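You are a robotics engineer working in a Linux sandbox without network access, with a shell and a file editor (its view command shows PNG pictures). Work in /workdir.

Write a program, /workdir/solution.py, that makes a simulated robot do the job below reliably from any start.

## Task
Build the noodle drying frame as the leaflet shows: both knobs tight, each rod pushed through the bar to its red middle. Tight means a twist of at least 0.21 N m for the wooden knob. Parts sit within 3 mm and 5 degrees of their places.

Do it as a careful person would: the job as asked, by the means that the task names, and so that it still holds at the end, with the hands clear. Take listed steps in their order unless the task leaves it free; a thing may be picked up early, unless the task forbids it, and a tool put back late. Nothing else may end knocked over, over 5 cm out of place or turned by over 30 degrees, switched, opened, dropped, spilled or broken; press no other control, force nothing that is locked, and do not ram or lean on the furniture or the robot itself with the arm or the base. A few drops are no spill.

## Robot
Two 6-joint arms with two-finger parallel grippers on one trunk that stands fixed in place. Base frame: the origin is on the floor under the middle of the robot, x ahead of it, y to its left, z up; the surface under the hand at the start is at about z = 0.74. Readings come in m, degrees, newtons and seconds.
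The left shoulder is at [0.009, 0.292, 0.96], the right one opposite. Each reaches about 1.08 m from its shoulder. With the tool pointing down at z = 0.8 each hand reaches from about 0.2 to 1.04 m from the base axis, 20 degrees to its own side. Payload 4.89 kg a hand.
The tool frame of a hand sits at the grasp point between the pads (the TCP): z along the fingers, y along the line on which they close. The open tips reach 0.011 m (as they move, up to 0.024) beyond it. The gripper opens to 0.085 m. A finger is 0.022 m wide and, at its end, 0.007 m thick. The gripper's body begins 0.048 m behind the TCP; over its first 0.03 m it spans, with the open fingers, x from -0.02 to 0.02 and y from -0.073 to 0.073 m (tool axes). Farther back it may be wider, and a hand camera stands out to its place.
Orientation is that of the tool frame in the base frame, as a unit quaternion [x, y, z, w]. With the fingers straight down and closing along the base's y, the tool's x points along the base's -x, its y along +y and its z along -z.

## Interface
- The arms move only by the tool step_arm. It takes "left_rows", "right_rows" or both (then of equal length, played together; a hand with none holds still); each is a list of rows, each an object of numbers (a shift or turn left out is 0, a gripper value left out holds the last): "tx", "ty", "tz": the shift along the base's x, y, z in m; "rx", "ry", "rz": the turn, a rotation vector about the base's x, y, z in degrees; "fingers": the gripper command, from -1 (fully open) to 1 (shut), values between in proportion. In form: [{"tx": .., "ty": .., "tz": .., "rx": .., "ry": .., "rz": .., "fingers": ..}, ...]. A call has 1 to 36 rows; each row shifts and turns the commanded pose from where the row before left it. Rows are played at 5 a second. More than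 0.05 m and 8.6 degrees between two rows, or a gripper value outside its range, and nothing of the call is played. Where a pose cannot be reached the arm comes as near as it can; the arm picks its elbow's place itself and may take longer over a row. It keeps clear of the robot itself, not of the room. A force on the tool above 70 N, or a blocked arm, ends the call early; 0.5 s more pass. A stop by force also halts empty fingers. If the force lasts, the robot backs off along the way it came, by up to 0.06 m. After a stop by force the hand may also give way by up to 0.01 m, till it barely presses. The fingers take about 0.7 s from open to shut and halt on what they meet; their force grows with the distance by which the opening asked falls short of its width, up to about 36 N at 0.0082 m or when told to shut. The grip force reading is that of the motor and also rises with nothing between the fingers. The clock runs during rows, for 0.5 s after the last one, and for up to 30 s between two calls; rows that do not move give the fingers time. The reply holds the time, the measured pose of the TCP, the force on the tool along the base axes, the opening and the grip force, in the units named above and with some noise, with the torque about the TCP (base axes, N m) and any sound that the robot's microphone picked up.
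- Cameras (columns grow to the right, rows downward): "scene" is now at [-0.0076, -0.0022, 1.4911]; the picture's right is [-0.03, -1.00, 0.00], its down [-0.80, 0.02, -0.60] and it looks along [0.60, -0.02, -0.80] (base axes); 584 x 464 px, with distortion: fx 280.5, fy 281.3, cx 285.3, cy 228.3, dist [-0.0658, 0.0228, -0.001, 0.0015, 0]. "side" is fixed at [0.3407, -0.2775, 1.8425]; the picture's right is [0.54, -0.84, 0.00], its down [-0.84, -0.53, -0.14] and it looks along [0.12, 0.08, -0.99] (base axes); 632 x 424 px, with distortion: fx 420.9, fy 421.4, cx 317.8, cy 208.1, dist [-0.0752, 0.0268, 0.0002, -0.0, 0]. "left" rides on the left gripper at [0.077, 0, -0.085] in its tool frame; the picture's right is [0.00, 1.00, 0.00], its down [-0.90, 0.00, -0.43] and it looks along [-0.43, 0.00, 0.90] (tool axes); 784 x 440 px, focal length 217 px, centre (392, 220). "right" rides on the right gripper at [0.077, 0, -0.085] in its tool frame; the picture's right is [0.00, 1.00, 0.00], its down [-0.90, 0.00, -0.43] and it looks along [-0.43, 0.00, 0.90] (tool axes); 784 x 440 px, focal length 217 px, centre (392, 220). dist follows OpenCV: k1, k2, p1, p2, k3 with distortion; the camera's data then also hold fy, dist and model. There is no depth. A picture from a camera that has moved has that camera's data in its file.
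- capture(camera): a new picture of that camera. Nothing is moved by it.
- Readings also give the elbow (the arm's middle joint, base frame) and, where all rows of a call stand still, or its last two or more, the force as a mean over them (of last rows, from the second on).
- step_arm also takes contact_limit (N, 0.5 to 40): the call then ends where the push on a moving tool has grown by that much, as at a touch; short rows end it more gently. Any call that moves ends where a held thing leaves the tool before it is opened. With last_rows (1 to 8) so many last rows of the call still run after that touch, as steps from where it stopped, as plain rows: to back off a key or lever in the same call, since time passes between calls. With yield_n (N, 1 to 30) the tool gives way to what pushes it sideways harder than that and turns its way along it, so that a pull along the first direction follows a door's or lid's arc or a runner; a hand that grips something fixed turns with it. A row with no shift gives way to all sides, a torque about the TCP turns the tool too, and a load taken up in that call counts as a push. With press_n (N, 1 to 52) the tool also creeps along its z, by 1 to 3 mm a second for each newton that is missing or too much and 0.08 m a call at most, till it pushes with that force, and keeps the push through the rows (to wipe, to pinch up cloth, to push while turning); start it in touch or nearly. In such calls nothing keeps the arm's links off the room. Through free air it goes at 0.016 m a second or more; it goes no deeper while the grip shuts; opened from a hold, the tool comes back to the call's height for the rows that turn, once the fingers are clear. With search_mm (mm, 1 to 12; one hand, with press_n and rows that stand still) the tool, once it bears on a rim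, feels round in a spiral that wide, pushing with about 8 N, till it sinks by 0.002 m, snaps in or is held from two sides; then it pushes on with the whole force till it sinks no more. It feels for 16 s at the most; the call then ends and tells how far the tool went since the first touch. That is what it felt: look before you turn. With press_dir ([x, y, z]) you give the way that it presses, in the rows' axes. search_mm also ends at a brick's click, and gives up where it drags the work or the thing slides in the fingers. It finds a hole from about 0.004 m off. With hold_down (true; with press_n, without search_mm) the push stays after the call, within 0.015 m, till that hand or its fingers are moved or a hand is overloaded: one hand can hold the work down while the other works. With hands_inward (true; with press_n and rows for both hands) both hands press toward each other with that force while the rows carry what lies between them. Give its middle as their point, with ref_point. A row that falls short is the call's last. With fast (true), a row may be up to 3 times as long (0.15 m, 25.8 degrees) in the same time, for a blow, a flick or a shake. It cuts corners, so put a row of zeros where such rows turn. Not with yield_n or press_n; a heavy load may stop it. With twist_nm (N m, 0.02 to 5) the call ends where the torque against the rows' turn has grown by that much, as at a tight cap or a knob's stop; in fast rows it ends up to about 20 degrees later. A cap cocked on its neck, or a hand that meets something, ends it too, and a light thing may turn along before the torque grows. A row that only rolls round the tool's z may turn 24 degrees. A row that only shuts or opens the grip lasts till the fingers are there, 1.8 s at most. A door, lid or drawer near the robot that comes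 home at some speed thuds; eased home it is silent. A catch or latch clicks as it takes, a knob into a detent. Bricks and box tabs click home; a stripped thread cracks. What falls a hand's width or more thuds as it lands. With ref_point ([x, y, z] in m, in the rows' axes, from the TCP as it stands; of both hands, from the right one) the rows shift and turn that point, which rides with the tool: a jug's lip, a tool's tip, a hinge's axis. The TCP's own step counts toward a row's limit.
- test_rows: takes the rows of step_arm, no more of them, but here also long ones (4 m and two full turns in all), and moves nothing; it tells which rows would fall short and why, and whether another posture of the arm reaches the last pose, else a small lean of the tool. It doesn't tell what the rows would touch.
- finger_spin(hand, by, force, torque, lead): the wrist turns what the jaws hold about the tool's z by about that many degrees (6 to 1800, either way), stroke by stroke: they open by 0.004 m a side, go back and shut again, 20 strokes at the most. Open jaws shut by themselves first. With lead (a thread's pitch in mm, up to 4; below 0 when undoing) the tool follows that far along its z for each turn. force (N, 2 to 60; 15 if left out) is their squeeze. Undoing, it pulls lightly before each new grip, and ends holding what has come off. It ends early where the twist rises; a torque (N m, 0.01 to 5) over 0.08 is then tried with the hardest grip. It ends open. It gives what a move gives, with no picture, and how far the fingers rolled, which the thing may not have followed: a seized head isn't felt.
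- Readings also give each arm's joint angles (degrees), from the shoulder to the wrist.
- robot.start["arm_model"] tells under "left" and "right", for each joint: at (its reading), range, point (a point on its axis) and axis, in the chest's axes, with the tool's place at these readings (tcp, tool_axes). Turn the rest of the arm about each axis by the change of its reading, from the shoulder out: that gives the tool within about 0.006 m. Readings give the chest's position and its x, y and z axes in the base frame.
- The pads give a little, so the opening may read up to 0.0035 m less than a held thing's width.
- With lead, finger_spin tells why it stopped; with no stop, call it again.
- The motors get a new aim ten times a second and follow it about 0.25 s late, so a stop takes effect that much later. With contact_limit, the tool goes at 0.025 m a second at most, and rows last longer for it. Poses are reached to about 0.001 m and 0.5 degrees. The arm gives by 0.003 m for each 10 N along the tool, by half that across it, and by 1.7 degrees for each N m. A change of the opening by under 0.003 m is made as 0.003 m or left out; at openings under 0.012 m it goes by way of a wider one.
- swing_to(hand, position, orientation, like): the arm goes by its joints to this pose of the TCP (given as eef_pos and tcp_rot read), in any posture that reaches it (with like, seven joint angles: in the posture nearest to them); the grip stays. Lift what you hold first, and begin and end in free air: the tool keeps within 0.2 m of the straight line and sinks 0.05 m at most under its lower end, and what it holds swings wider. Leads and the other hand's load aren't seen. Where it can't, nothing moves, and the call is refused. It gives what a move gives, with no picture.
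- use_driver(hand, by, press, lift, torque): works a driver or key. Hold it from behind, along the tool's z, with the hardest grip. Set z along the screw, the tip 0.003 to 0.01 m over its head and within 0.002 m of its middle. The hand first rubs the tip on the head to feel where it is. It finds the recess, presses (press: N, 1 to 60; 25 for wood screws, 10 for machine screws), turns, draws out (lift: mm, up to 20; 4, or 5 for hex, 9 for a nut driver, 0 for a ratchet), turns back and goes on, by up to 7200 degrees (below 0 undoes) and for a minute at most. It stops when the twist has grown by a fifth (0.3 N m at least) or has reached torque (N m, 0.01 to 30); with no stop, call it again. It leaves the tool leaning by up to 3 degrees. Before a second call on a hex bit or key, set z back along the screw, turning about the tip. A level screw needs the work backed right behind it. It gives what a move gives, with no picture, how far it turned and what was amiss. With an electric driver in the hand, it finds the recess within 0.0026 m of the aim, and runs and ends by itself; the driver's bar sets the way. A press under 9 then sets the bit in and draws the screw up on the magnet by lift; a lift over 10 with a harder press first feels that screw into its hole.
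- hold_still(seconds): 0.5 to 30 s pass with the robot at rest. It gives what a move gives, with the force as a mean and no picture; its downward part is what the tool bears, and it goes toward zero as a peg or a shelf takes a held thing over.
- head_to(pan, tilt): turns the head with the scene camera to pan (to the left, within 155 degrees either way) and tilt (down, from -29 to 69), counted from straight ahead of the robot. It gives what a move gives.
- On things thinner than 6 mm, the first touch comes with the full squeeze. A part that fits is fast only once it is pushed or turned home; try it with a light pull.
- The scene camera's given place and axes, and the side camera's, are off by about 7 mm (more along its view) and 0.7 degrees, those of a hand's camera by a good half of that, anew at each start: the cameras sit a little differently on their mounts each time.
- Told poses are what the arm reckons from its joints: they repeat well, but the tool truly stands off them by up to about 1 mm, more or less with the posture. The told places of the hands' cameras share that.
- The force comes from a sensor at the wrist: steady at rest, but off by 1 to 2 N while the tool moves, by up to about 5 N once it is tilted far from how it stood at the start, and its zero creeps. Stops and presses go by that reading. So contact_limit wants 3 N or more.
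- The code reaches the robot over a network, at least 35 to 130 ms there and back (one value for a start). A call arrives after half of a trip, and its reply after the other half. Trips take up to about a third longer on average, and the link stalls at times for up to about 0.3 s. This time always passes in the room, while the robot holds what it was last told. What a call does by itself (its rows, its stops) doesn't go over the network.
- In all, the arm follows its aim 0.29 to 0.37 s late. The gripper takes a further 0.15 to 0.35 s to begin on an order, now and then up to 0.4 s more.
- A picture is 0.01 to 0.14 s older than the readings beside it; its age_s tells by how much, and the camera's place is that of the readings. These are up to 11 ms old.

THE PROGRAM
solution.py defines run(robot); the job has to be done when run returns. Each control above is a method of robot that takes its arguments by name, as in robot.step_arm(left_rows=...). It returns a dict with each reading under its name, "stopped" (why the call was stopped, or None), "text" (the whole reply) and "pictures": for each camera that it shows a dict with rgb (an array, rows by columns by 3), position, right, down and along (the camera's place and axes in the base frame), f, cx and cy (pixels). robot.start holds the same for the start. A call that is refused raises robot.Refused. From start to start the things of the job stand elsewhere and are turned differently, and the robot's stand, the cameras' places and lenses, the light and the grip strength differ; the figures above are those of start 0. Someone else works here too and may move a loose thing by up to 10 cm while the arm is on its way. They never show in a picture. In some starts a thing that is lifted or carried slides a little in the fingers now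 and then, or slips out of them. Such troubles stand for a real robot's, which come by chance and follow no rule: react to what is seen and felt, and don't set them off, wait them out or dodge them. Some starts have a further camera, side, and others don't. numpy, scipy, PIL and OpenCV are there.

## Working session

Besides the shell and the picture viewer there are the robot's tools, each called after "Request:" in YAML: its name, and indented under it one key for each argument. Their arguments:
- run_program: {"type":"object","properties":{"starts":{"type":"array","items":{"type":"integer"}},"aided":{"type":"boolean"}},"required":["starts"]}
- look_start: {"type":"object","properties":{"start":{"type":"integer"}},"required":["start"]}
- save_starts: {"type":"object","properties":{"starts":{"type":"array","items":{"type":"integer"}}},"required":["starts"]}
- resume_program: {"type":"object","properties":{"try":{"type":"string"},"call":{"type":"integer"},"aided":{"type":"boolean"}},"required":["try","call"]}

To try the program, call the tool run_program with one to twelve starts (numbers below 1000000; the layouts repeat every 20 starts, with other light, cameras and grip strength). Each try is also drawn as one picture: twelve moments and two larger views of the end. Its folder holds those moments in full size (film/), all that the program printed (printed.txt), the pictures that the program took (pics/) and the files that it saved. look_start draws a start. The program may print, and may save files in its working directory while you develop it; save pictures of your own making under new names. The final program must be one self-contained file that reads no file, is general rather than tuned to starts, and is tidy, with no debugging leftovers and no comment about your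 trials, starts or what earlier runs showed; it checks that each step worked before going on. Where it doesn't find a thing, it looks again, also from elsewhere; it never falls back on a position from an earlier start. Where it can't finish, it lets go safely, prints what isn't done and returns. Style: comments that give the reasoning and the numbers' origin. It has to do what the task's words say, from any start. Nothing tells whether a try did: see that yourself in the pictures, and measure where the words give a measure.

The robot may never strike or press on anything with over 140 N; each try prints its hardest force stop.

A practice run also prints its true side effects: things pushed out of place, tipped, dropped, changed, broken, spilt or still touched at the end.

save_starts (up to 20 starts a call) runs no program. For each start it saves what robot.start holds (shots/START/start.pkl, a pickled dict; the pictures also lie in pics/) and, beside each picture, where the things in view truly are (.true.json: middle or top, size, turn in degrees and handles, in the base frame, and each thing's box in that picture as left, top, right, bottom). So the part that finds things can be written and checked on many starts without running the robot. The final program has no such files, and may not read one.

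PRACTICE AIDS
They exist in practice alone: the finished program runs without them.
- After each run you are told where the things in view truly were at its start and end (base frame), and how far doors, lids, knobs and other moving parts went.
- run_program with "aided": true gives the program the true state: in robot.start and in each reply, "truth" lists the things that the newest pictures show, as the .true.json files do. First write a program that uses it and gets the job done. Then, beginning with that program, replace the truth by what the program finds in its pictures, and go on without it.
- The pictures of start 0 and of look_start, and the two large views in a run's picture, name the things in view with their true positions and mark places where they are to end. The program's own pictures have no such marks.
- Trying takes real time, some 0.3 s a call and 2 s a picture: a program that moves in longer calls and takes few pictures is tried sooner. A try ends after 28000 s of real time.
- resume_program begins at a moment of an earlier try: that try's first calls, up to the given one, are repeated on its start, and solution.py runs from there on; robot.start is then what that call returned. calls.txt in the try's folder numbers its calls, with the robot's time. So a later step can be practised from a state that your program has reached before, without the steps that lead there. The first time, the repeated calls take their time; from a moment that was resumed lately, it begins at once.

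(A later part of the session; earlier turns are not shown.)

```bash
cd /workdir; cat src/c_vision.py
```

```text
# ----------------------------------------------------------------------------------- vision

BINS = 12           # edge directions, over the full circle
UNSEEN = 255        # in a distance map: behind the robot
GRAIN = 90.0        # an edge weaker than this, 9 % a pixel, may be the wood's grain
# Brightness, red against blue, and green against both. Hue counts more than brightness, so
# that the shadow along a part's foot does not pass for its edge.
CONTRAST = np.array([[0.33, 0.33, 0.33], [0.9, 0, -0.9], [0.4, -0.8, 0.4]], np.float32).T


class View:
    """A picture, where it was taken from, and the parts of the robot that stood in its way."""

    def __init__(self, picture, camera, mount, robot_solids):
        self.camera, self.mount, self.robot = camera, mount, robot_solids
        self.told = pose(picture['position'], aim(picture['along'], picture['down']))
        self.slack = Thing(T=pose())        # the arm stands a little off its told pose
        self.halo = 0.0                     # pixels by which blur widens every outline
        self.focal = np.array([picture['f'], picture.get('fy', picture['f'])])
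        self.centre = np.array([picture['cx'], picture['cy']]) - 0.5
        rgb = np.ascontiguousarray(picture['rgb'][..., :3])
        if picture.get('dist') is not None:
            lens = np.vstack([np.column_stack([np.diag(self.focal), self.centre]), Z])
            rgb = cv2.undistort(rgb, lens, np.array(picture['dist'], float))
        self.rgb = cv2.GaussianBlur(rgb.astype(np.float32), (0, 0), 0.6)
        self.size = np.array(rgb.shape[1::-1])
        self.edges = self.find_edges()

    def find_edges(self):
        """Edge pixels as (column, row, direction in bins, whether from warm to cold, strength).

        Ratios of colours depend neither on the exposure nor, across an edge, on the cast. The
        kit's woods are all warmer than the board and the table.
        """
        log = np.log(cv2.GaussianBlur(self.rgb, (0, 0), 0.6) + 20)
        dx, dy = (cv2.Sobel(log, -1, *order, scale=125) for order in ((1, 0), (0, 1)))
        channel = (dx ** 2 + dy ** 2).argmax(-1)[..., None]
        dx, dy = (np.take_along_axis(d, channel, -1)[..., 0] for d in (dx, dy))
        rows, columns = np.nonzero(cv2.Canny(dx.astype(np.int16), dy.astype(np.int16),
                                             22, 38, L2gradient=True))
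        warm = cv2.GaussianBlur(log @ np.float32([1.5, -1, -0.5]), (0, 0), 1.0)
        gradient = np.column_stack([dx[rows, columns], dy[rows, columns]])
        normal = unit(gradient)
        slope = dot(normal, np.column_stack([cv2.Sobel(warm, -1, *order, scale=1 / 8)[rows, columns]
                                             for order in ((1, 0), (0, 1))]))
        normal *= np.where(slope > 0, -1, 1)[:, None]
        direction = np.arctan2(normal[:, 1], normal[:, 0]) * BINS / (2 * np.pi)
        return columns, rows, direction, np.abs(slope) > 0.014, norm(gradient)

    @property
    def eye(self):
        return self.told @ self.mount.pose @ self.slack.pose

    def pixels(self, local):
        """Pixels of points that are given in the camera's frame."""
        return local[..., :2] / np.maximum(local[..., 2:], 1e-3) * self.focal + self.centre

    def inside(self, pixels, border=3):
        return np.all((pixels > border) & (pixels < self.size - 1 - border), -1)

    def colour(self, pixels):
        grid = pixels.astype(np.float32)
        return cv2.remap(self.rgb, grid[..., 0], grid[..., 1], cv2.INTER_CUBIC,
                         borderMode=cv2.BORDER_REPLICATE)

    def silhouette(self, solids):
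        mask, back = np.zeros(self.size[::-1], np.uint8), inv(self.eye)
        for solid in solids:
            corners = carry(back, solid.corners)
            front, rear = corners[corners[:, 2] > 0.01], corners[corners[:, 2] <= 0.01][:, None]
            if len(front) and solid.distance(self.eye[:3, 3]) > 0.012:
                cuts = rear + (front - rear) * (0.01 - rear[..., 2:]) / (front - rear)[..., 2:]
                outline = self.pixels(np.vstack([front, cuts.reshape(-1, 3)]))
                cv2.fillConvexPoly(mask, cv2.convexHull(outline.round().astype(np.int32)), 1)
        return mask

    def hidden(self, points, solids):
        """Which points lie behind the robot or behind one of the solids."""
        eye, hidden, both = self.eye[:3, 3], np.zeros(len(points), bool), solids + self.robot
        low, high = np.array([(solid.low, solid.high) for solid in both]).swapaxes(0, 1)
        middles = (low + high) / 2 - eye
        # A line has to meet the ball round a solid to meet the solid.
        near = dot(middles, middles) - (unit(points - eye) @ middles.T) ** 2 < \
            dot(high - low, high - low) / 4
        for k in np.flatnonzero(near.any(0)):
            which = near[:, k] & ~hidden
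            if which.any() and (k < len(solids) or both[k].distance(eye) > 0.012):
                hidden[which] = both[k].hides(eye, points[which],
                                              -0.0004 if k < len(solids) else 0.0005)
        return hidden

    def predict(self, thing, solids):
        """The thing's edge samples that should show: (index, pixel, normal, on the outline)."""
        shape, T = thing.shape, inv(self.eye) @ thing.pose
        eye = inv(T)[:3, 3]
        outline, seen = shape.seen(eye)
        local = carry(T, shape.points)
        # The two edges of a face that is seen nearly edge on blur into one.
        slant = np.min([np.where(f > 0, f, 1) for f in shape.facing(eye)], 0) / norm(local)
        seen &= ~shape.sharp | (slant * 0.025 * self.focal[0] / norm(local) > 2.5)
        seen &= (local[:, 2] > 0.02) & self.inside(self.pixels(local))
        seen &= norm(np.cross(shape.along, unit(shape.points - eye))) > 0.15
        index = np.flatnonzero(seen)
        index = index[~self.hidden(carry(thing.pose, shape.points[index]), solids)]
        pixels, normals = self.edge_normals(local[index], shape.along[index] @ T[:3, :3].T,
                                            (shape.n1 + shape.n2)[index] @ T[:3, :3].T)
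        return index, pixels, normals, outline[index]

    def edge_normals(self, local, along, outward):
        plane = np.cross(local, along)
        plane *= np.sign(dot(plane, outward) + 1e-12)[:, None]
        return self.pixels(local), unit(plane[:, :2])

    def match(self, pixels, normals, reach):
        """Offset of the likeliest edge along each normal, and its clearness from 0 to 1."""
        steps = np.arange(-reach - 1, reach + 1.1, 0.5)
        colours = self.colour(pixels[:, None] + steps[:, None] * normals[:, None])
        slope = norm((colours[:, 2:] - colours[:, :-2]) @ CONTRAST)
        contrast = slope / (norm(colours[:, 1:-1]) + 35)
        peak = (slope[:, 1:-1] >= slope[:, :-2]) & (slope[:, 1:-1] > slope[:, 2:])
        merit = peak * np.minimum(contrast[:, 1:-1], 0.12) * np.exp(-(steps[2:-2] / reach) ** 2)
        best, row = merit.argmax(1), np.arange(len(pixels))
        a, b, c = (slope[row, best + k] for k in range(3))
        between = np.clip((a - c) / np.minimum(a - 2 * b + c, -1e-6) / 2, -0.5, 0.5)
        clear = (contrast[row, best + 1] / 0.025) ** 4 * peak[row, best]
        return steps[best + 2] + between / 2, clear / (1 + clear)

    def chart(self, known):
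        """The edges that no known thing explains: (their warm pixels, distance maps).

        There is a map for each direction from warm to cold, and one for each direction of any
        edge. They hold quarters of a pixel.
        """
        solids = solids_of(known)
        covered = self.silhouette(self.robot + solids_of(t for t in known if t.kind == 'leaflet'))
        explained = np.zeros_like(covered)
        for thing in known:
            _, pixels, normals, _ = self.predict(thing, solids)
            half = normals[:, ::-1] * [1, -1] * (6 if thing.kind == 'board' else 3)
            cv2.polylines(explained, np.stack([pixels - half, pixels + half], 1).round()
                          .astype(np.int32), False, 1, 3)
        covered = cv2.dilate(covered, np.ones((5, 5), np.uint8))
        columns, rows, direction, warm, strength = self.edges
        # The grain of the known wooden things is fainter than the edge of a part on them.
        wood = self.silhouette(solids_of(t for t in known if t.kind != 'board'))[rows, columns]
        new = ((covered | explained)[rows, columns] == 0) & (strength > GRAIN * wood)
        maps = []
        for k in range(BINS + BINS // 2):
            period = BINS if k < BINS else BINS // 2
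            off = np.abs((direction - k + period / 2) % period - period / 2)
            chosen = new & (off < 0.85) & (warm | (k >= BINS))
            blank = np.ones_like(covered)
            blank[rows[chosen], columns[chosen]] = 0
            quarters = np.minimum(4 * cv2.distanceTransform(blank, cv2.DIST_L2, 3), UNSEEN - 1)
            maps.append(np.where(covered, UNSEEN, quarters).astype(np.uint8))
        heading = direction * 2 * np.pi / BINS
        seeds = np.column_stack([columns, rows, np.cos(heading), np.sin(heading)])[new & warm]
        return (seeds[:, :2], seeds[:, 2:]), np.array(maps)

    def rate(self, thing, poses, maps, blur, stride):
        """How much of the thing's edges each pose lays on edges of the picture."""
        shape, T = thing.shape, (inv(self.eye) @ poses).astype(np.float32)
        outline, seen = shape.seen(inv(T)[:, :3, 3], stride)
        which, index = np.nonzero(seen)
        R = T[which, :3, :3]
        local, along, outward = (np.einsum('nij,nj->ni', R, v[::stride].astype(np.float32)[index])
                                 for v in (shape.points, shape.along, shape.n1 + shape.n2))
        local += T[which, :3, 3]
        pixels, normals = self.edge_normals(local, along, outward)
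        keep = self.inside(pixels) & (local[:, 2] > 0.02)
        which, index, (u, v) = which[keep], index[keep], np.rint(pixels[keep]).astype(int).T
        direction = np.rint(np.arctan2(normals[keep, 1], normals[keep, 0]) * BINS / (2 * np.pi))
        direction = direction.astype(int)
        worth = np.exp(-0.5 * (np.arange(256) / 4 / blur) ** 2) - 0.25
        worth[UNSEEN] = 0
        plain = worth[maps[BINS + direction % (BINS // 2), v, u]]
        wooden = outline[which, index] & (thing.kind != 'leaflet')
        signed = np.where(wooden, worth[maps[direction % BINS, v, u]], plain)
        return np.bincount(which, plain + signed, len(poses)) * stride / 2


def breed(thing, views, maps, poses, vary, blurs):
    """Keep the best poses and vary them by less and less; returns poses, the best first."""
    for k, blur in enumerate(blurs):
        if k:
            scale = blur / blurs[0] * RNG.uniform(0.1, 1, (500, 1))
            poses = np.concatenate([poses, vary(poses[RNG.integers(0, len(poses), 500)], scale)])
        stride = 1 + len(thing.shape.points) // (120 if k == 0 else 300)
        marks = sum(view.rate(thing, poses, m, blur, stride) for view, m in zip(views, maps))
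        poses = poses[np.argsort(-marks)[:500]]
        # An early favourite is often a partial match, so a pose drops back for each better
        # one that is much like it.
        alike = (norm(poses[:, None, :3, 3] - poses[:, :3, 3]) < 0.02) & \
            (poses[:, :3, 2] @ poses[:, :3, 2].T > 0.9)
        poses = poses[np.argsort(np.arange(len(poses)) + 60 * np.tril(alike, -1).sum(1))[:24]]
    return poses


def belief(shift, spin, axes=np.eye(3)):
    """The information matrix of a pose that is known to `shift` and `spin` along some axes."""
    both = np.kron(np.eye(2), axes)
    sigma = np.concatenate([np.broadcast_to(shift, 3), np.broadcast_to(spin, 3)])
    return both @ np.diag(sigma ** -2.0) @ both.T


def fit(views, things, beliefs, solids, reaches=(3, 2, 1.5)):
    """Least squares of edge offsets over the poses in `beliefs` ({thing: information}).

    Those may be things in view, camera mounts and the views' slacks. `solids()` tells what
    can hide an edge. Each thing gets `match`, the share of its visible edges that the
    pictures bear out, and `shown`, how many samples that is of.
    """
    free = {thing: 6 * k for k, thing in enumerate(beliefs)}
    anchors = {thing: thing.pose if thing.anchor is None else thing.anchor for thing in free}
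    size = 6 * len(free) + len(views)
    prior = np.diag(np.full(size, 0.3 ** -2))           # a halo is about 0.3 px
    for thing, k in free.items():
        prior[k:k + 6, k:k + 6] = beliefs[thing]
    for reach in reaches:
        blocks, obstacles = [], solids()
        for (v, view), thing in itertools.product(enumerate(views), things):
            index, pixels, normals, outline = view.predict(thing, obstacles)
            if not len(index):
                continue
            offset, clear = view.match(pixels, normals, reach)
            points = carry(thing.pose, thing.shape.points[index])
            local = carry(inv(view.eye), points)
            pull = normals * view.focal / local[:, 2:]
            pull = np.column_stack([pull, -dot(pull, local[:, :2]) / local[:, 2]])
            J = np.zeros((len(index), size))
            J[:, 6 * len(free) + v] = outline
            for body in (view.mount, view.slack):
                if body in free:
                    J[:, free[body]:][:, :6] = -np.hstack([pull, np.radians(np.cross(local, pull))])
            if thing in free:
                pull = pull @ view.eye[:3, :3].T
                J[:, free[thing]:][:, :6] = np.hstack(
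                    [pull, np.radians(np.cross(points - thing.pose[:3, 3], pull))])
            blocks.append((J, offset - view.halo * outline, clear,
                           np.full(len(index), things.index(thing))))
        if not blocks:
            blocks = [(np.zeros((0, size)), np.zeros(0), np.zeros(0), np.zeros(0, int))]
        J, offset, clear, owner = map(np.concatenate, zip(*blocks))
        gone = np.concatenate([change(anchors[t], t.pose) for t in free] +
                              [[view.halo for view in views]])
        step = np.zeros(size)
        for scale in (reach / 2, reach / 3, reach / 4):
            # Neighbouring samples err together, so each counts as good to one pixel only.
            weight = clear / (1 + ((offset - J @ step) / scale) ** 2) ** 2
            information = J.T @ (J * weight[:, None]) + prior
            step = np.linalg.solve(information, J.T @ (weight * offset) - prior @ gone)
        for thing, k in free.items():
            thing.pose = changed(thing.pose, step[k:k + 6])
        for view, more in zip(views, step[6 * len(free):]):
            view.halo += more
    borne_out = clear * (np.abs(offset - J @ step) < 0.9)
    for k, thing in enumerate(things):
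        thing.shown = np.sum(owner == k)
        thing.match = borne_out[owner == k].sum() / max(thing.shown, 1)


def slacks(views):
    """The task puts the tool within about 1 mm of its told pose."""
    return {view.slack: belief(0.0005, 0.06) for view in views}


def resting(thing):
    """A thing that lies may be anywhere and turned any way, but at its height and level."""
    return belief([0.02, 0.02, 0.002], [8, 8, 8] if thing.kind == 'knob' else [2, 2, 10])


def on_table(points):
    return (points[:, 0] > 0.18) & (points[:, 0] < 1.1) & (np.abs(points[:, 1]) < 0.9)


def guesses(thing, views, seeds, ground, middle, radius, count=6000):
    """Resting poses that each lay a point of the thing's outline on a warm edge pixel."""
    if thing.kind == 'leaflet':     # no wood, but it stands at the back and faces the robot
        places = RNG.uniform([0.65, -0.6, 0], [1.1, 0.6, 0], (4 * count, 3))
        return ground.settle(thing.shape, pose(places) @ turn(Z, RNG.normal(0, 15, 4 * count)))
    rows = []
    for view, (pixels, normals) in zip(views, seeds):
        rays, beside = (np.column_stack([(p - view.centre) / view.focal, np.ones(len(p))])
                        @ view.eye[:3, :3].T for p in (pixels, pixels + normals[:, ::-1] * [-1, 1]))
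        eye = np.tile(view.eye[:3, 3], (len(rays), 1))
        hits = eye + rays * (ground.table_z - eye[:, 2:]) / np.minimum(rays[:, 2:], -0.01)
        useful = (rays[:, 2] < -0.2) & (norm(hits[:, :2] - middle) < radius) & on_table(hits)
        rows.append(np.hstack([eye, rays, np.cross(beside, rays) * [1, 1, 0]])[useful])
    rows = np.vstack(rows)
    if not len(rows):
        return np.zeros((0, 4, 4))
    eye, ray, outward = np.split(rows[RNG.integers(0, len(rows), count)], 3, 1)
    shape, rests = thing.shape, np.array(RESTS[thing.kind])
    poses = rests[RNG.integers(0, len(rests), count)]
    index = RNG.choice(np.flatnonzero(~shape.mark), count)
    normal = dot(poses[:, :3, :3], unit(shape.n1 + shape.n2)[index, None]) * [1, 1, 0]
    poses = turn(Z, angle(normal, outward, Z) + RNG.normal(0, 3, count)) @ poses
    spot = dot(poses[:, :3, :3], shape.points[index, None])
    poses[:, 2, 3] = ground.table_z + BOARD_THICK - carry(poses, shape.corners)[..., 2].min(1)
    for _ in range(2):
        level = (poses[:, 2, 3] + spot[:, 2])[:, None]
        poses[:, :3, 3] = eye + ray * (level - eye[:, 2:]) / ray[:, 2:] - spot
        poses = ground.settle(shape, poses)
    return poses[(norm(normal) > 0.3) & on_table(poses[:, :3, 3])]


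def search(thing, views, known, ground, near=None, radius=np.inf):
    """Put a thing where it best explains the edges that the known things leave over."""
    seeds, maps = zip(*[view.chart(known) for view in views])
    size = np.ptp(thing.shape.corners, axis=0)
    poses = guesses(thing, views, seeds, ground, 0 if near is None else near[:2, 3], radius)
    if near is not None:
        poses = np.concatenate([near[None], poses])
    if not len(poses):
        thing.match = thing.shown = 0
        return

    def vary(parents, scale):
        step = RNG.normal(size=(len(parents), 6)) * scale
        if thing.kind == 'knob':        # it may lean on anything, and looks much the same any way
            return changed(parents, step * [0.006, 0.006, 0.005, 70, 70, 70])
        step *= [0.01, 0.01, 0, 0, 0, 6]
        lengthwise = parents[:, :3, size.argmax()] * [1, 1, 0]
        step[:, :3] += lengthwise * RNG.normal(size=scale.shape) * scale * size.max() / 6
        if thing.kind == 'post':        # it may have been taken end for end, or on the wrong side
            other = np.array([pose([0, 0, -0.018]) @ turn(X, 180), turn(Z, 90)] + 10 * [pose()])
            parents = parents @ other[RNG.integers(0, len(other), len(parents))]
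        return ground.settle(thing.shape, changed(parents, step))

    # The leaflet's print is so dense that any outline would fit it if the edges were blurred.
    blurs, tried = (3, 3, 2, 2, 1.5) if thing.kind == 'leaflet' else (7, 5, 4, 3, 2, 1.5), []
    for T in breed(thing, views, maps, poses, vary, blurs):
        if len(tried) < (6 if thing.kind == 'knob' else 3) and all(
                norm(T[:3, 3] - t[:3, 3]) > 0.005 or angle(T[:3, 2], t[:3, 2]) > 30
                for *_, t in tried):
            thing.pose = T
            fit(views, [thing], {thing: resting(thing)}, lambda: solids_of(known + [thing]))
            mark = sum(view.rate(thing, thing.pose[None], m, 1.2, 1)[0]
                       for view, m in zip(views, maps))
            tried.append((mark, thing.match, thing.shown, thing.pose))
    _, thing.match, thing.shown, thing.pose = max(tried, key=lambda t: t[0])
    if thing.kind == 'knob' and abs(thing.pose[2, 2]) > 0.98:      # on either end it stands level
        thing.pose = pose(thing.pose[:3, 3], aim(thing.pose[2, 2] * Z, thing.pose[:3, 1]))


def track(thing, views, known, pivot, spread):
    """Put a thing where it fits best near its pose, give or take `spread` about a pivot pose."""
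    maps = [view.chart(known)[1] for view in views]

    def vary(parents, scale):
        step = RNG.normal(size=(len(parents), 6)) * spread * scale
        return pivot @ changed(pose(), step) @ inv(pivot) @ parents

    poses = vary(np.tile(thing.pose, (2000, 1, 1)), np.linspace(0, 1.6, 2000)[:, None])
    thing.pose = breed(thing, views, maps, poses, lambda parents, scale: vary(parents, scale / 2),
                       (4, 3, 2, 1.5, 1.2))[0]


def register(view, base):
    """Turn and shift a view, as far as its mount may be off, until it shows the base in place."""
    shown = Thing('base', base.pose)
    track(shown, [view], [], view.eye, np.repeat([0.005, 0.6], 3))
    fit([view], [shown], {shown: belief(0.005, 1.0)}, shown.solids)
    view.slack.pose = inv(view.told @ view.mount.pose) @ base.pose @ inv(shown.pose) @ view.eye
    return shown.match
```

```bash
cd /workdir; cat src/d_motion.py src/e_scene.py
```

```text
# ----------------------------------------------------------------------------------- motion

MARGIN = 0.02       # kept in transit: the arm cuts corners, and a load may slide in the fingers
FAR = 0.03          # wider gaps than this are all alike
TOUCH = 5           # newtons that count as a touch; the sensor is off by 1 to 2 N while moving
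# Degrees of each joint that move the hand by about 15 mm: the step for checking a path.
JOINT_STEP = np.array([1.2, 1.2, 1.6, 3, 3, 5])


class Trouble(Exception):
    """A step has not worked; the job takes stock and has another go."""


def gaps(points, solids, radius=0.0):
    """For each set in a stack of points (or balls), its least distance from the solids."""
    least = np.full(len(points), FAR)
    low, high = points.min(1) - FAR - np.max(radius), points.max(1) + FAR + np.max(radius)
    for solid in solids:
        rows = np.all((low < solid.high) & (high > solid.low), -1)
        if rows.any():
            least[rows] = np.minimum(least[rows], (solid.distance(points[rows]) - radius).min(1))
    return least


def paced(poses, speed=1.0):
    """The rows along a run of poses, speeding up and slowing down over three rows.

    At full speed a row is 0.04 m or 7.5 degrees, a little under what step_arm allows.
    """
    steps = change(poses[:-1], poses[1:])
    sizes = np.maximum(norm(steps[:, :3]) / 0.04, norm(steps[:, 3:]) / 7.5) / speed
    way = np.concatenate([[0], np.cumsum(sizes + 1e-9)])
    k = np.arange(int(way[-1]) + 3)
    share = np.cumsum(np.minimum(np.minimum(k, k[::-1]) + 1, 3))
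    at = np.interp(share / share[-1] * way[-1], way, np.arange(len(poses)))
    index = np.minimum(at.astype(int), len(steps) - 1)
    return changed(poses[index], steps[index] * (at - index)[:, None])


class Rig:
    """The robot in its room: readings, pictures, and moves that keep clear of what is known."""

    def __init__(self, robot):
        self.robot, self.state = robot, dict(robot.start)
        self.arms = {hand: Arm(robot.start, hand) for hand in HANDS}
        self.mounts = {camera: Thing(T=pose()) for camera in (*HANDS, 'scene')}
        self.things, self.room = [], []
        self.knocks = 0         # moves that have met something unforeseen

    def tcp(self, hand):
        return pose(self.state[hand + '_eef_pos'],
                    Rotation.from_quat(self.state[hand + '_tcp_rot']).as_matrix())

    def width(self, hand):
        return min(self.state[hand + '_gripper_width'], JAW)

    def load(self, hand):
        return next((thing for thing in self.things if thing.hand == hand), None)

    def call(self, control, **arguments):
        """Work a control, keep the readings, and notice if a hand has lost its load."""
        try:
            reply = getattr(self.robot, control)(**arguments)
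        except self.robot.Refused as refusal:
            raise Trouble(f'{control} was refused: {refusal}') from refusal
        self.state.update(reply)
        for hand in HANDS:
            thing = self.load(hand)
            if thing:
                thing.pose = self.tcp(hand) @ thing.in_hand
                # The thinnest part, a rod, reads 9.6 mm between the pads.
                if 'left the tool' in (reply['stopped'] or '') or self.width(hand) < 0.005:
                    thing.hand = None
                    if not thing.site:          # a part that is on its way in may stay there
                        thing.lose()
                    raise Trouble(f'the {thing.kind} has slipped out of the fingers')
        return reply

    def force(self, hand):
        """The force on the tool at rest, where the sensor is steady."""
        return np.array(self.call('hold_still', seconds=0.6)[hand + '_contact_force'])

    def picture(self, camera):
        picture = self.call('capture', camera=camera)['pictures'][camera]
        return View(picture, camera, self.mounts[camera],
                    [s for hand in HANDS for s in self.body(hand)])

    def body(self, hand):
        return self.arms[hand].solids(self.tcp(hand), self.width(hand))

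    def jaws(self, hand, width):
        if abs(width - self.width(hand)) > 0.003:       # the gripper makes no finer change
            self.call('step_arm', **{hand + '_rows': [{'fingers': 1 - 2 * min(width / JAW, 1)}]})

    def play(self, hand, poses, **options):
        """Move through the poses, a row each; tells whether a touch has ended the move.

        Rows count from the measured pose, so that errors do not add up. A last row of zeros
        lets the arm come to rest before the next picture.
        """
        for k in range(0, len(poses), 35):
            run = np.concatenate([self.tcp(hand)[None], poses[k:k + 35]])
            rows = [dict(zip(('tx', 'ty', 'tz', 'rx', 'ry', 'rz'), step.tolist()))
                    for step in change(run[:-1], run[1:])]
            reply = self.call('step_arm', **{hand + '_rows': rows + [{}]}, **options)
            if reply['stopped'] and options:
                return True
            if reply['stopped'] or 'out of reach' in reply['text']:
                self.knocks += bool(reply['stopped'])
                raise Trouble(f'the {hand} arm did not get there: {reply["stopped"] or "no reach"}')
        return False

    def glide(self, hand, goal, speed=0.5):
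        self.play(hand, paced(np.array([self.tcp(hand), goal]), speed))

    def feel(self, hand, goal, limit=TOUCH):
        """Go straight on until there or until a touch; short rows make the stop gentle."""
        start = self.tcp(hand)
        way = change(start, goal)
        count = 1 + int(max(norm(way[:3]) / 0.004, norm(way[3:]) / 2))
        return self.play(hand, changed(start, way * np.linspace(0, 1, count + 1)[1:, None]),
                         contact_limit=limit)

    def obstacles(self, hand, ignore=()):
        """What a hand has to keep clear of; `ignore` may name things and the other hand."""
        things = [t for t in self.things if t.hand != hand and t not in ignore]
        other = [] if OTHER[hand] in ignore else self.arms[OTHER[hand]].guard(
            self.tcp(OTHER[hand]), self.width(OTHER[hand]))
        return self.room + solids_of(things) + other

    def clearance(self, hand, poses, solids, width=None):
        """The least gap at each tool pose, below zero if the arm cannot take it.

        With no width given it is for the hand as it is, with its load.
        """
        arm, thing = self.arms[hand], self.load(hand)
        points = gripper(self.width(hand) if width is None else width).points
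        if thing and width is None:
            points = np.vstack([points, carry(thing.in_hand, thing.shape.points[::3])])
        q, spare = arm.solve(poses)
        points, balls = carry(poses, points), arm.balls(q)
        # The links are modelled more roughly than the gripper, so they get a centimetre more.
        free = norm(arm.ball_place - arm.points[0]) > 0.25
        # A joint's limit is one more obstacle, with 5 mm for each degree.
        return np.min([gaps(points, solids), arm.folded(balls, points[:, ::12]), (spare - 2) * 0.005,
                       gaps(balls[:, free], solids, arm.ball_radius[free] + 0.01)], 0)

    def route(self, hand, goal):
        """Runs of poses that lead to the goal, each straight in the joints' angles.

        It is the shortest way through a handful of poses above and behind both ends. Links of
        that net are only checked once a shortest way would use them.
        """
        arm, solids = self.arms[hand], self.obstacles(hand)
        ends = np.array([self.tcp(hand), goal])
        at_ends = self.clearance(hand, ends, solids)

        def clear(poses, margin):
            # An end may lie in a tight spot; the full margin is only due some way from it.
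            away = change(ends[:, None], poses)
            away = norm(away[..., :3]) + 0.002 * norm(away[..., 3:])
            due = at_ends[:, None] - 0.0015 + 0.4 * np.maximum(away - 0.04, 0)
            return self.clearance(hand, poses, solids) > np.minimum(due.min(0), margin).clip(-0.1)

        nodes = np.array([shifted(T, up * Z - back * T[:3, 2] - near * X) for T in ends
                          for up, back, near in ((0.06, 0, 0), (0.14, 0, 0), (0.28, 0, 0),
                                                 (0, 0.07, 0), (0.1, 0.1, 0), (0.1, 0, 0.12))])
        # There may be room to wind the wrist at one end only.
        q = arm.solve(nodes)[0]
        nodes = np.concatenate([nodes, arm.tcp(np.column_stack([q[:, :5], q[::-1, 5]]))])
        efforts = itertools.product(MARGIN * np.array([1, 0.7, 0.4]), (0, 40, 100))
        for margin, more in efforts if at_ends[1] > 0 else ():
            q = arm.solve(ends)[0]
            extra = arm.tcp(q[0] + RNG.uniform(0, 1, (more, 1)) * (q[1] - q[0])
                            + RNG.normal(0, 12, (more, 6)))
            extra = shifted(extra, RNG.uniform([-0.2, 0, 0], [0.05, 0, 0.25], (more, 3)))
            net = np.concatenate([nodes, extra])
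            net = np.concatenate([ends, net[clear(net, margin)]])
            q = arm.solve(net)[0]
            sizes = np.abs((q[:, None] - q) / JOINT_STEP)
            cost, runs = norm(sizes) + 6, {}
            for _ in range(200):
                before = dijkstra(cost, indices=1, return_predecessors=True)[1]
                if before[0] < 0:
                    break
                path = [0]
                while path[-1] != 1:
                    path.append(before[path[-1]])
                for a, b in zip(path, path[1:]):
                    if (a, b) not in runs:
                        run = arm.tcp(np.linspace(q[a], q[b], 2 + int(sizes[a, b].max())))
                        run[[0, -1]] = net[[a, b]]
                        if not (clear(run[::5], margin).all() and clear(run, margin).all()):
                            cost[a, b] = cost[b, a] = np.inf
                            break
                        runs[a, b] = run
                else:
                    return [runs[link] for link in zip(path, path[1:])]
        raise Trouble(f'no clear way for the {hand} arm')

    def follow(self, hand, runs):
        """Go along a route; once a hand has met something unforeseen, slowly and by feel."""
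        wary = {'contact_limit': 2 * TOUCH} if self.knocks else {}
        if self.play(hand, np.concatenate([paced(run) for run in runs]), **wary):
            raise Trouble(f'something is in the way of the {hand} hand')

    def travel(self, hand, goal):
        way = change(self.tcp(hand), goal)
        if norm(way[:3]) > 0.002 or norm(way[3:]) > 1:
            self.follow(hand, self.route(hand, goal))

    def watch(self, hand, target, wishes, upright=False, also=()):
        """Point an empty hand's camera at a target from about one of the wished offsets.

        Tells whether there was such a place, with a free line of sight and clear of the solids
        in `also` too.
        """
        wishes, count = np.atleast_2d(wishes), 1500
        stray = RNG.normal(size=(count, 3)) * np.linspace(0, 0.12, count)[:, None]
        eyes = target + wishes[RNG.integers(0, len(wishes), count)] + stray
        # Upside down, the camera has the gripper above it and can get close to the table.
        roll = RNG.uniform(-180, 180, count) * RNG.uniform(0, 1, count)
        tools = pose(eyes, aim(target - eyes, Z)) @ turn(Z, roll + 180 * upright) @ inv(CAMERA)
        arm, solids = self.arms[hand], self.obstacles(hand) + list(also)
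        q, spare = arm.solve(tools)
        cost = (norm(stray) / 0.02 + np.abs(roll) / 60
                + norm(q - arm.solve(self.tcp(hand))[0]) / 150)
        usable = (spare > 8) & (norm(eyes - target) > 0.12)
        for solid in solids:
            if solid.distance(target) > 0.012:
                usable &= ~solid.hides(target, eyes, 0.005)
        order = np.flatnonzero(usable)[np.argsort(cost[usable])]
        for batch in np.split(order, range(30, len(order), 30))[:20] if len(order) else ():
            for tool in tools[batch[self.clearance(hand, tools[batch], solids, JAW) > MARGIN]][:2]:
                try:
                    runs = self.route(hand, tool)
                except Trouble:
                    continue
                self.follow(hand, runs)
                if self.width(hand) < 0.07:
                    self.jaws(hand, JAW)        # out of the picture's middle
                return True
        return False

# -------------------------------------------------------------------------------- the table

SIDE = {'left': np.array([1, 1, 1]), 'right': np.array([1, -1, 1])}
# Where the left camera looks, from the base's middle, and from where; the right one mirrors it.
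# The headings differ, and the last view is taken upright with the hand laid far over, so that
# no error of the mount can pass for a shift of the things.
SURVEY = [([0.03, 0.17, 0], [-0.19, 0.05, 0.27]), ([0.08, 0.12, 0], [0.03, -0.16, 0.29]),
          ([0.06, 0.20, 0], [0.0, 0.20, 0.28]), ([0.03, 0.08, 0], [-0.06, 0.17, 0.24])]
OUTSKIRTS = [([0.28, 0.25, 0], [-0.10, 0.05, 0.33]), ([0.05, 0.50, 0], [-0.10, -0.08, 0.30]),
             ([-0.12, 0.20, 0], [0.0, 0.10, 0.32]), ([0.15, 0.0, 0], [0.10, 0.20, 0.30]),
             ([0.0, 0.0, 0], [-0.22, 0.03, 0.14])]
GOOD = 0.7          # share of its edges that a thing must show to be found anew,
FAIR = 0.5          # and where it is expected; chance fits reach about this much
CLEARLY = 10        # edge samples by which a far-off fit has to beat the expected one


class Bench(Rig):
    """What the robot knows of the table: it finds the parts and keeps track of them."""

    def __init__(self, robot):
        super().__init__(robot)
        self.base, self.board, self.leaflet = map(Thing, ('base', 'board', 'leaflet'))
        self.parts = [Thing(kind) for kind in ['bar'] + 2 * ['post'] + 6 * ['rod'] + 2 * ['knob']]
        self.things = [self.base, self.board, self.leaflet] + self.parts
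        self.table_z = TABLE_Z
        self.steadying = False      # the left hand holds the frame
        self.tried = []             # (hand, tool pose) of the goes at the present step

    def known(self, *but):
        return [thing for thing in self.things if thing.pose is not None and thing not in but]

    def lying(self):
        return [part for part in self.parts if not part.site and not part.hand]

    def ground(self, *but):
        return Ground(self.table_z, [t for t in self.known(*but) if not t.hand])

    def spot(self, offset):
        """A point at an offset from the base's middle, along the robot's axes."""
        return self.base.pose[:3, 3] + offset

    def parking(self, hand):
        """Beside the board, above all that stands on the table and out of the other's way."""
        return pose([0.5, self.spot(0.47 * SIDE[hand])[1], 1.1], aim(-Z, Y))

    def park(self, hand):
        self.travel(hand, self.parking(hand))

    def surroundings(self, hand, part):
        """What a hand will have to avoid with a part, once the other is parked or steadies."""
        other = OTHER[hand]
        if self.steadying:
            return self.obstacles(hand, [part])
        return self.obstacles(hand, [part, other]) + self.arms[other].guard(self.parking(other), JAW)

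    def find_base(self):
        """Find the base before any arm moves, with whichever camera shows it."""
        pan, tilt = self.state['head pan, tilt']
        for camera, glance in [('scene', 0), ('left', 0), ('right', 0), ('scene', 20),
                               ('scene', -20)]:
            if glance:
                self.call('head_to', pan=pan + glance, tilt=tilt)
            if self.seek(self.base, [self.picture(camera)], Ground(TABLE_Z + BOARD_THICK, [])):
                self.base.pose = self.base.pose @ turn(Z, 0 if self.base.pose[0, 0] > 0 else 180)
                return
        raise Trouble('the base is nowhere to be seen')

    def furnish(self):
        """Boxes for the room, as the pictures show it round the board."""
        x, y, _ = self.base.pose[:3, 3]
        boxes = [((0.1, 2), 2, (0, self.table_z)),                  # table
                 ((-2, x - 0.74), 2, (0, 2)),                       # the wall behind the robot
                 ((-0.5, 0.165), 0.7, (0, 0.8)),                    # the robot's own stand
                 ((-0.2, -0.02), 0.05, (0.8, 1.7))]                 # its neck
        for side in (1, -1):
            boxes += [(2, (y + side * 0.78, side * 2), (0, 2)),                 # side wall
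                      ((x + 0.3, 2), (y + side * 0.55, side * 2), (0, 2))]      # pots and shelf
        if self.leaflet.pose is None:
            boxes.append(((x + 0.22, 2), (-2, y + 0.1), (0, 1.02)))     # wherever it may stand
        self.room = [Solid(box(*ranges)) for ranges in boxes]

    def survey(self):
        """Calibrate both hand cameras on the base and the board, then find the parts."""
        for thing in self.things:
            thing.pose = None
        self.find_base()
        self.furnish()
        for hand in HANDS:
            self.glide(hand, shifted(self.tcp(hand), max(1.1 - self.tcp(hand)[2, 3], 0) * Z))
        views = []
        for hand in HANDS[::-1]:
            for k, (target, offset) in enumerate(SURVEY, 1):
                if self.watch(hand, self.spot(target * SIDE[hand]), offset * SIDE[hand],
                              upright=k == len(SURVEY)):
                    views.append(self.picture(hand))
            self.park(hand)
        self.calibrate(views, self.picture('scene'))

    def calibrate(self, views, overview):
        views = [view for view in views if register(view, self.base) > 0.5]
        if {view.camera for view in views} != set(HANDS):
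            raise Trouble('the hand cameras do not show the base')
        # The task's errors of the mounts; the base and the board lie level.
        level = belief([0.02, 0.02, 0.005], [0.3, 0.3, 3])
        beliefs = {self.mounts[hand]: belief(0.004, 0.4) for hand in HANDS}
        beliefs.update({self.base: level, **slacks(views)})
        fit(views, [self.base], beliefs, self.base.solids)
        self.board.pose = self.base.pose @ BOARD_ON_BASE
        beliefs[self.board] = level
        fit(views, [self.base, self.board], beliefs, lambda: solids_of(self.known()), (5, 3, 2))
        self.table_z = self.board.pose[2, 3] - BOARD_THICK / 2
        register(overview, self.base)
        for some in ([overview], [overview], views):
            if self.leaflet.pose is None:
                self.seek(self.leaflet, some, Ground(self.table_z, []))
        self.furnish()
        for part in self.parts:
            self.seek(part, views, self.ground())
        beliefs.update({part: resting(part) for part in self.parts if part.pose is not None})
        fit(views, self.known(self.leaflet), beliefs, lambda: solids_of(self.known()), (2, 1.5))

    def seek(self, thing, views, ground, radius=np.inf):
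        """Search the views for a thing; it counts as lost unless they bear it out well."""
        others = self.known(thing)
        thing.anchor = None
        search(thing, views, others, ground, thing.last, radius)
        thing.missed = thing.match < GOOD or thing.shown < len(thing.shape.points) / 20 or gaps(
            carry(thing.pose, thing.shape.points)[None], solids_of(others))[0] < -0.004
        if thing.missed:
            thing.pose = None
        return not thing.missed

    def examine(self, part, close):
        """Look from one side after another at the place where a part was, until it shows.

        From close by, the way that a knob lies is plain. From farther off, the pictures also
        cover where a part may have been moved or have rolled to.
        """
        was = part.pose
        part.last = part.last if was is None else was
        target = np.append(part.last[:2, 3], self.table_z + 0.03)
        hand = 'left' if target[1] > self.spot(0)[1] - 0.03 else 'right'
        self.park(OTHER[hand])
        offset, views = np.array([-0.105, 0, 0.09] if close else [-0.13, 0, 0.24]), []
        for heading in (10, -80, 100, 170):
            if self.watch(hand, target, carry(turn(Z, heading * SIDE[hand][1]), offset[None])):
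                views.append(self.picture(hand))
                if len(views) > 1 and self.seek(part, views[-2:], self.ground(part),
                                                0.06 if close else 0.4):
                    return True
                part.pose = was         # the hand still keeps clear of that place
        part.pose, part.missed = None, True
        return False

    def hunt(self, part):
        """Look for a part round the place where it was, then all over the table."""
        if (part.pose is not None or part.last is not None) and self.examine(part, close=False):
            return
        part.last = None
        for hand in HANDS:
            self.park(OTHER[hand])
            views = []
            for target, offset in SURVEY[:3] + OUTSKIRTS:
                if self.watch(hand, self.spot(target * SIDE[hand]), offset * SIDE[hand]):
                    views.append(self.picture(hand))
                    if len(views) > 1 and self.seek(part, views[-2:], self.ground()):
                        return
        part.missed = False             # until it is needed

    def doubt(self, thing):
        """Anchor a thing where it should be. Returns a frame, and along and about its axes how
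        far the thing may have drifted from there, and how far it may have jumped."""
        if thing.hand:          # flat between the pads, where it can slide and swivel
            tool = self.tcp(thing.hand)
            slid = change(thing.gripped, thing.in_hand) * [1, 0, 1, 0, 1, 0]
            thing.anchor = tool @ changed(thing.gripped, slid)
            return tool, [1e-3, 4e-4, 1e-3, 0.4, 1, 0.4], [5e-3, 4e-4, 5e-3, 0.4, 6, 0.4]
        thing.anchor, frame = thing.pose, pose(thing.pose[:3, 3])
        if thing.site:          # with the frame's play; only posts and bar sink home by themselves
            short = thing.site.misfit(thing.pose)[0] * (thing.kind in ROUND)
            thing.anchor = thing.site.nearest(thing.pose, short)
            drift = [2e-3, 1e-3, 1e-3, 0.7, 0.7, 1.5]
            return frame, drift, [0.01 if thing.kind == 'rod' else 3e-3, 1e-3, 3e-3, 1, 1, 1.5]
        if thing is self.base:
            return frame, [1e-3, 1e-3, 2e-4, 0.02, 0.02, 0.2], None
        return frame, [2e-3, 2e-3, 1e-3, 0.7, 0.7, 2], [8e-3, 8e-3, 1e-3, 0.7, 0.7, 5]

    def compare(self, views, focus):
        """Bring the poses up to date with some views; returns the things that they do not show.

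        Things in focus may have jumped, but that is only believed if it fits clearly better.
        The others must lie within a few pixels, and they tie the views to the table.
        """
        def solids():
            return solids_of(self.known())

        things, beliefs = self.known(self.leaflet), slacks(views)
        doubts = {t: self.doubt(t) for t in things if t in focus or t.site or t is self.base}
        for thing, (frame, drift, _) in doubts.items():
            beliefs[thing] = belief(drift[:3], drift[3:], frame[:3, :3])
        fit(views, things, beliefs, solids)
        for thing in focus:
            (frame, _, jump), rival = doubts[thing], copy.copy(thing)
            others, wide = self.known(thing), belief(jump[:3], jump[3:], frame[:3, :3])
            track(rival, views, others, frame, np.array(jump))
            fit(views, [rival], {rival: wide}, lambda: solids_of(others + [rival]))
            if rival.proof > thing.proof + CLEARLY:
                thing.pose, beliefs[thing] = rival.pose, wide
                fit(views, things, beliefs, solids)
        for part in self.parts:
            if part.hand and part.match > FAIR:
                part.in_hand = inv(self.tcp(part.hand)) @ part.pose
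            elif part.hand:
                part.pose = self.tcp(part.hand) @ part.in_hand
        return [thing for thing in things if thing.shown > 50 and thing.match < 0.3]

    def look(self, hands, *focus):
        """Compare with new pictures, and take note of what is no longer where it was."""
        for thing in self.compare([self.picture(hand) for hand in hands], focus):
            if thing in self.lying():
                thing.missed = True
            elif thing is self.base:
                raise Trouble('the base is not where it was')

    def follow_frame(self, views):
        """Find the base again after it has been moved; what it carries has gone along."""
        was = self.base.last = self.base.pose
        carried = {part: inv(was) @ part.pose for part in self.parts if part.site}
        for part in carried:
            part.pose = None
        if not self.seek(self.base, views, Ground(self.table_z + BOARD_THICK, []), 0.35):
            self.base.pose = was
        heading = (angle(was[:3, 0], self.base.pose[:3, 0], Z) + 90) % 180 - 90
        self.base.pose = changed(was, np.array([*(self.base.pose - was)[:2, 3], 0, 0, 0, heading]))
        for part, place in carried.items():
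            part.pose = self.base.pose @ place
```

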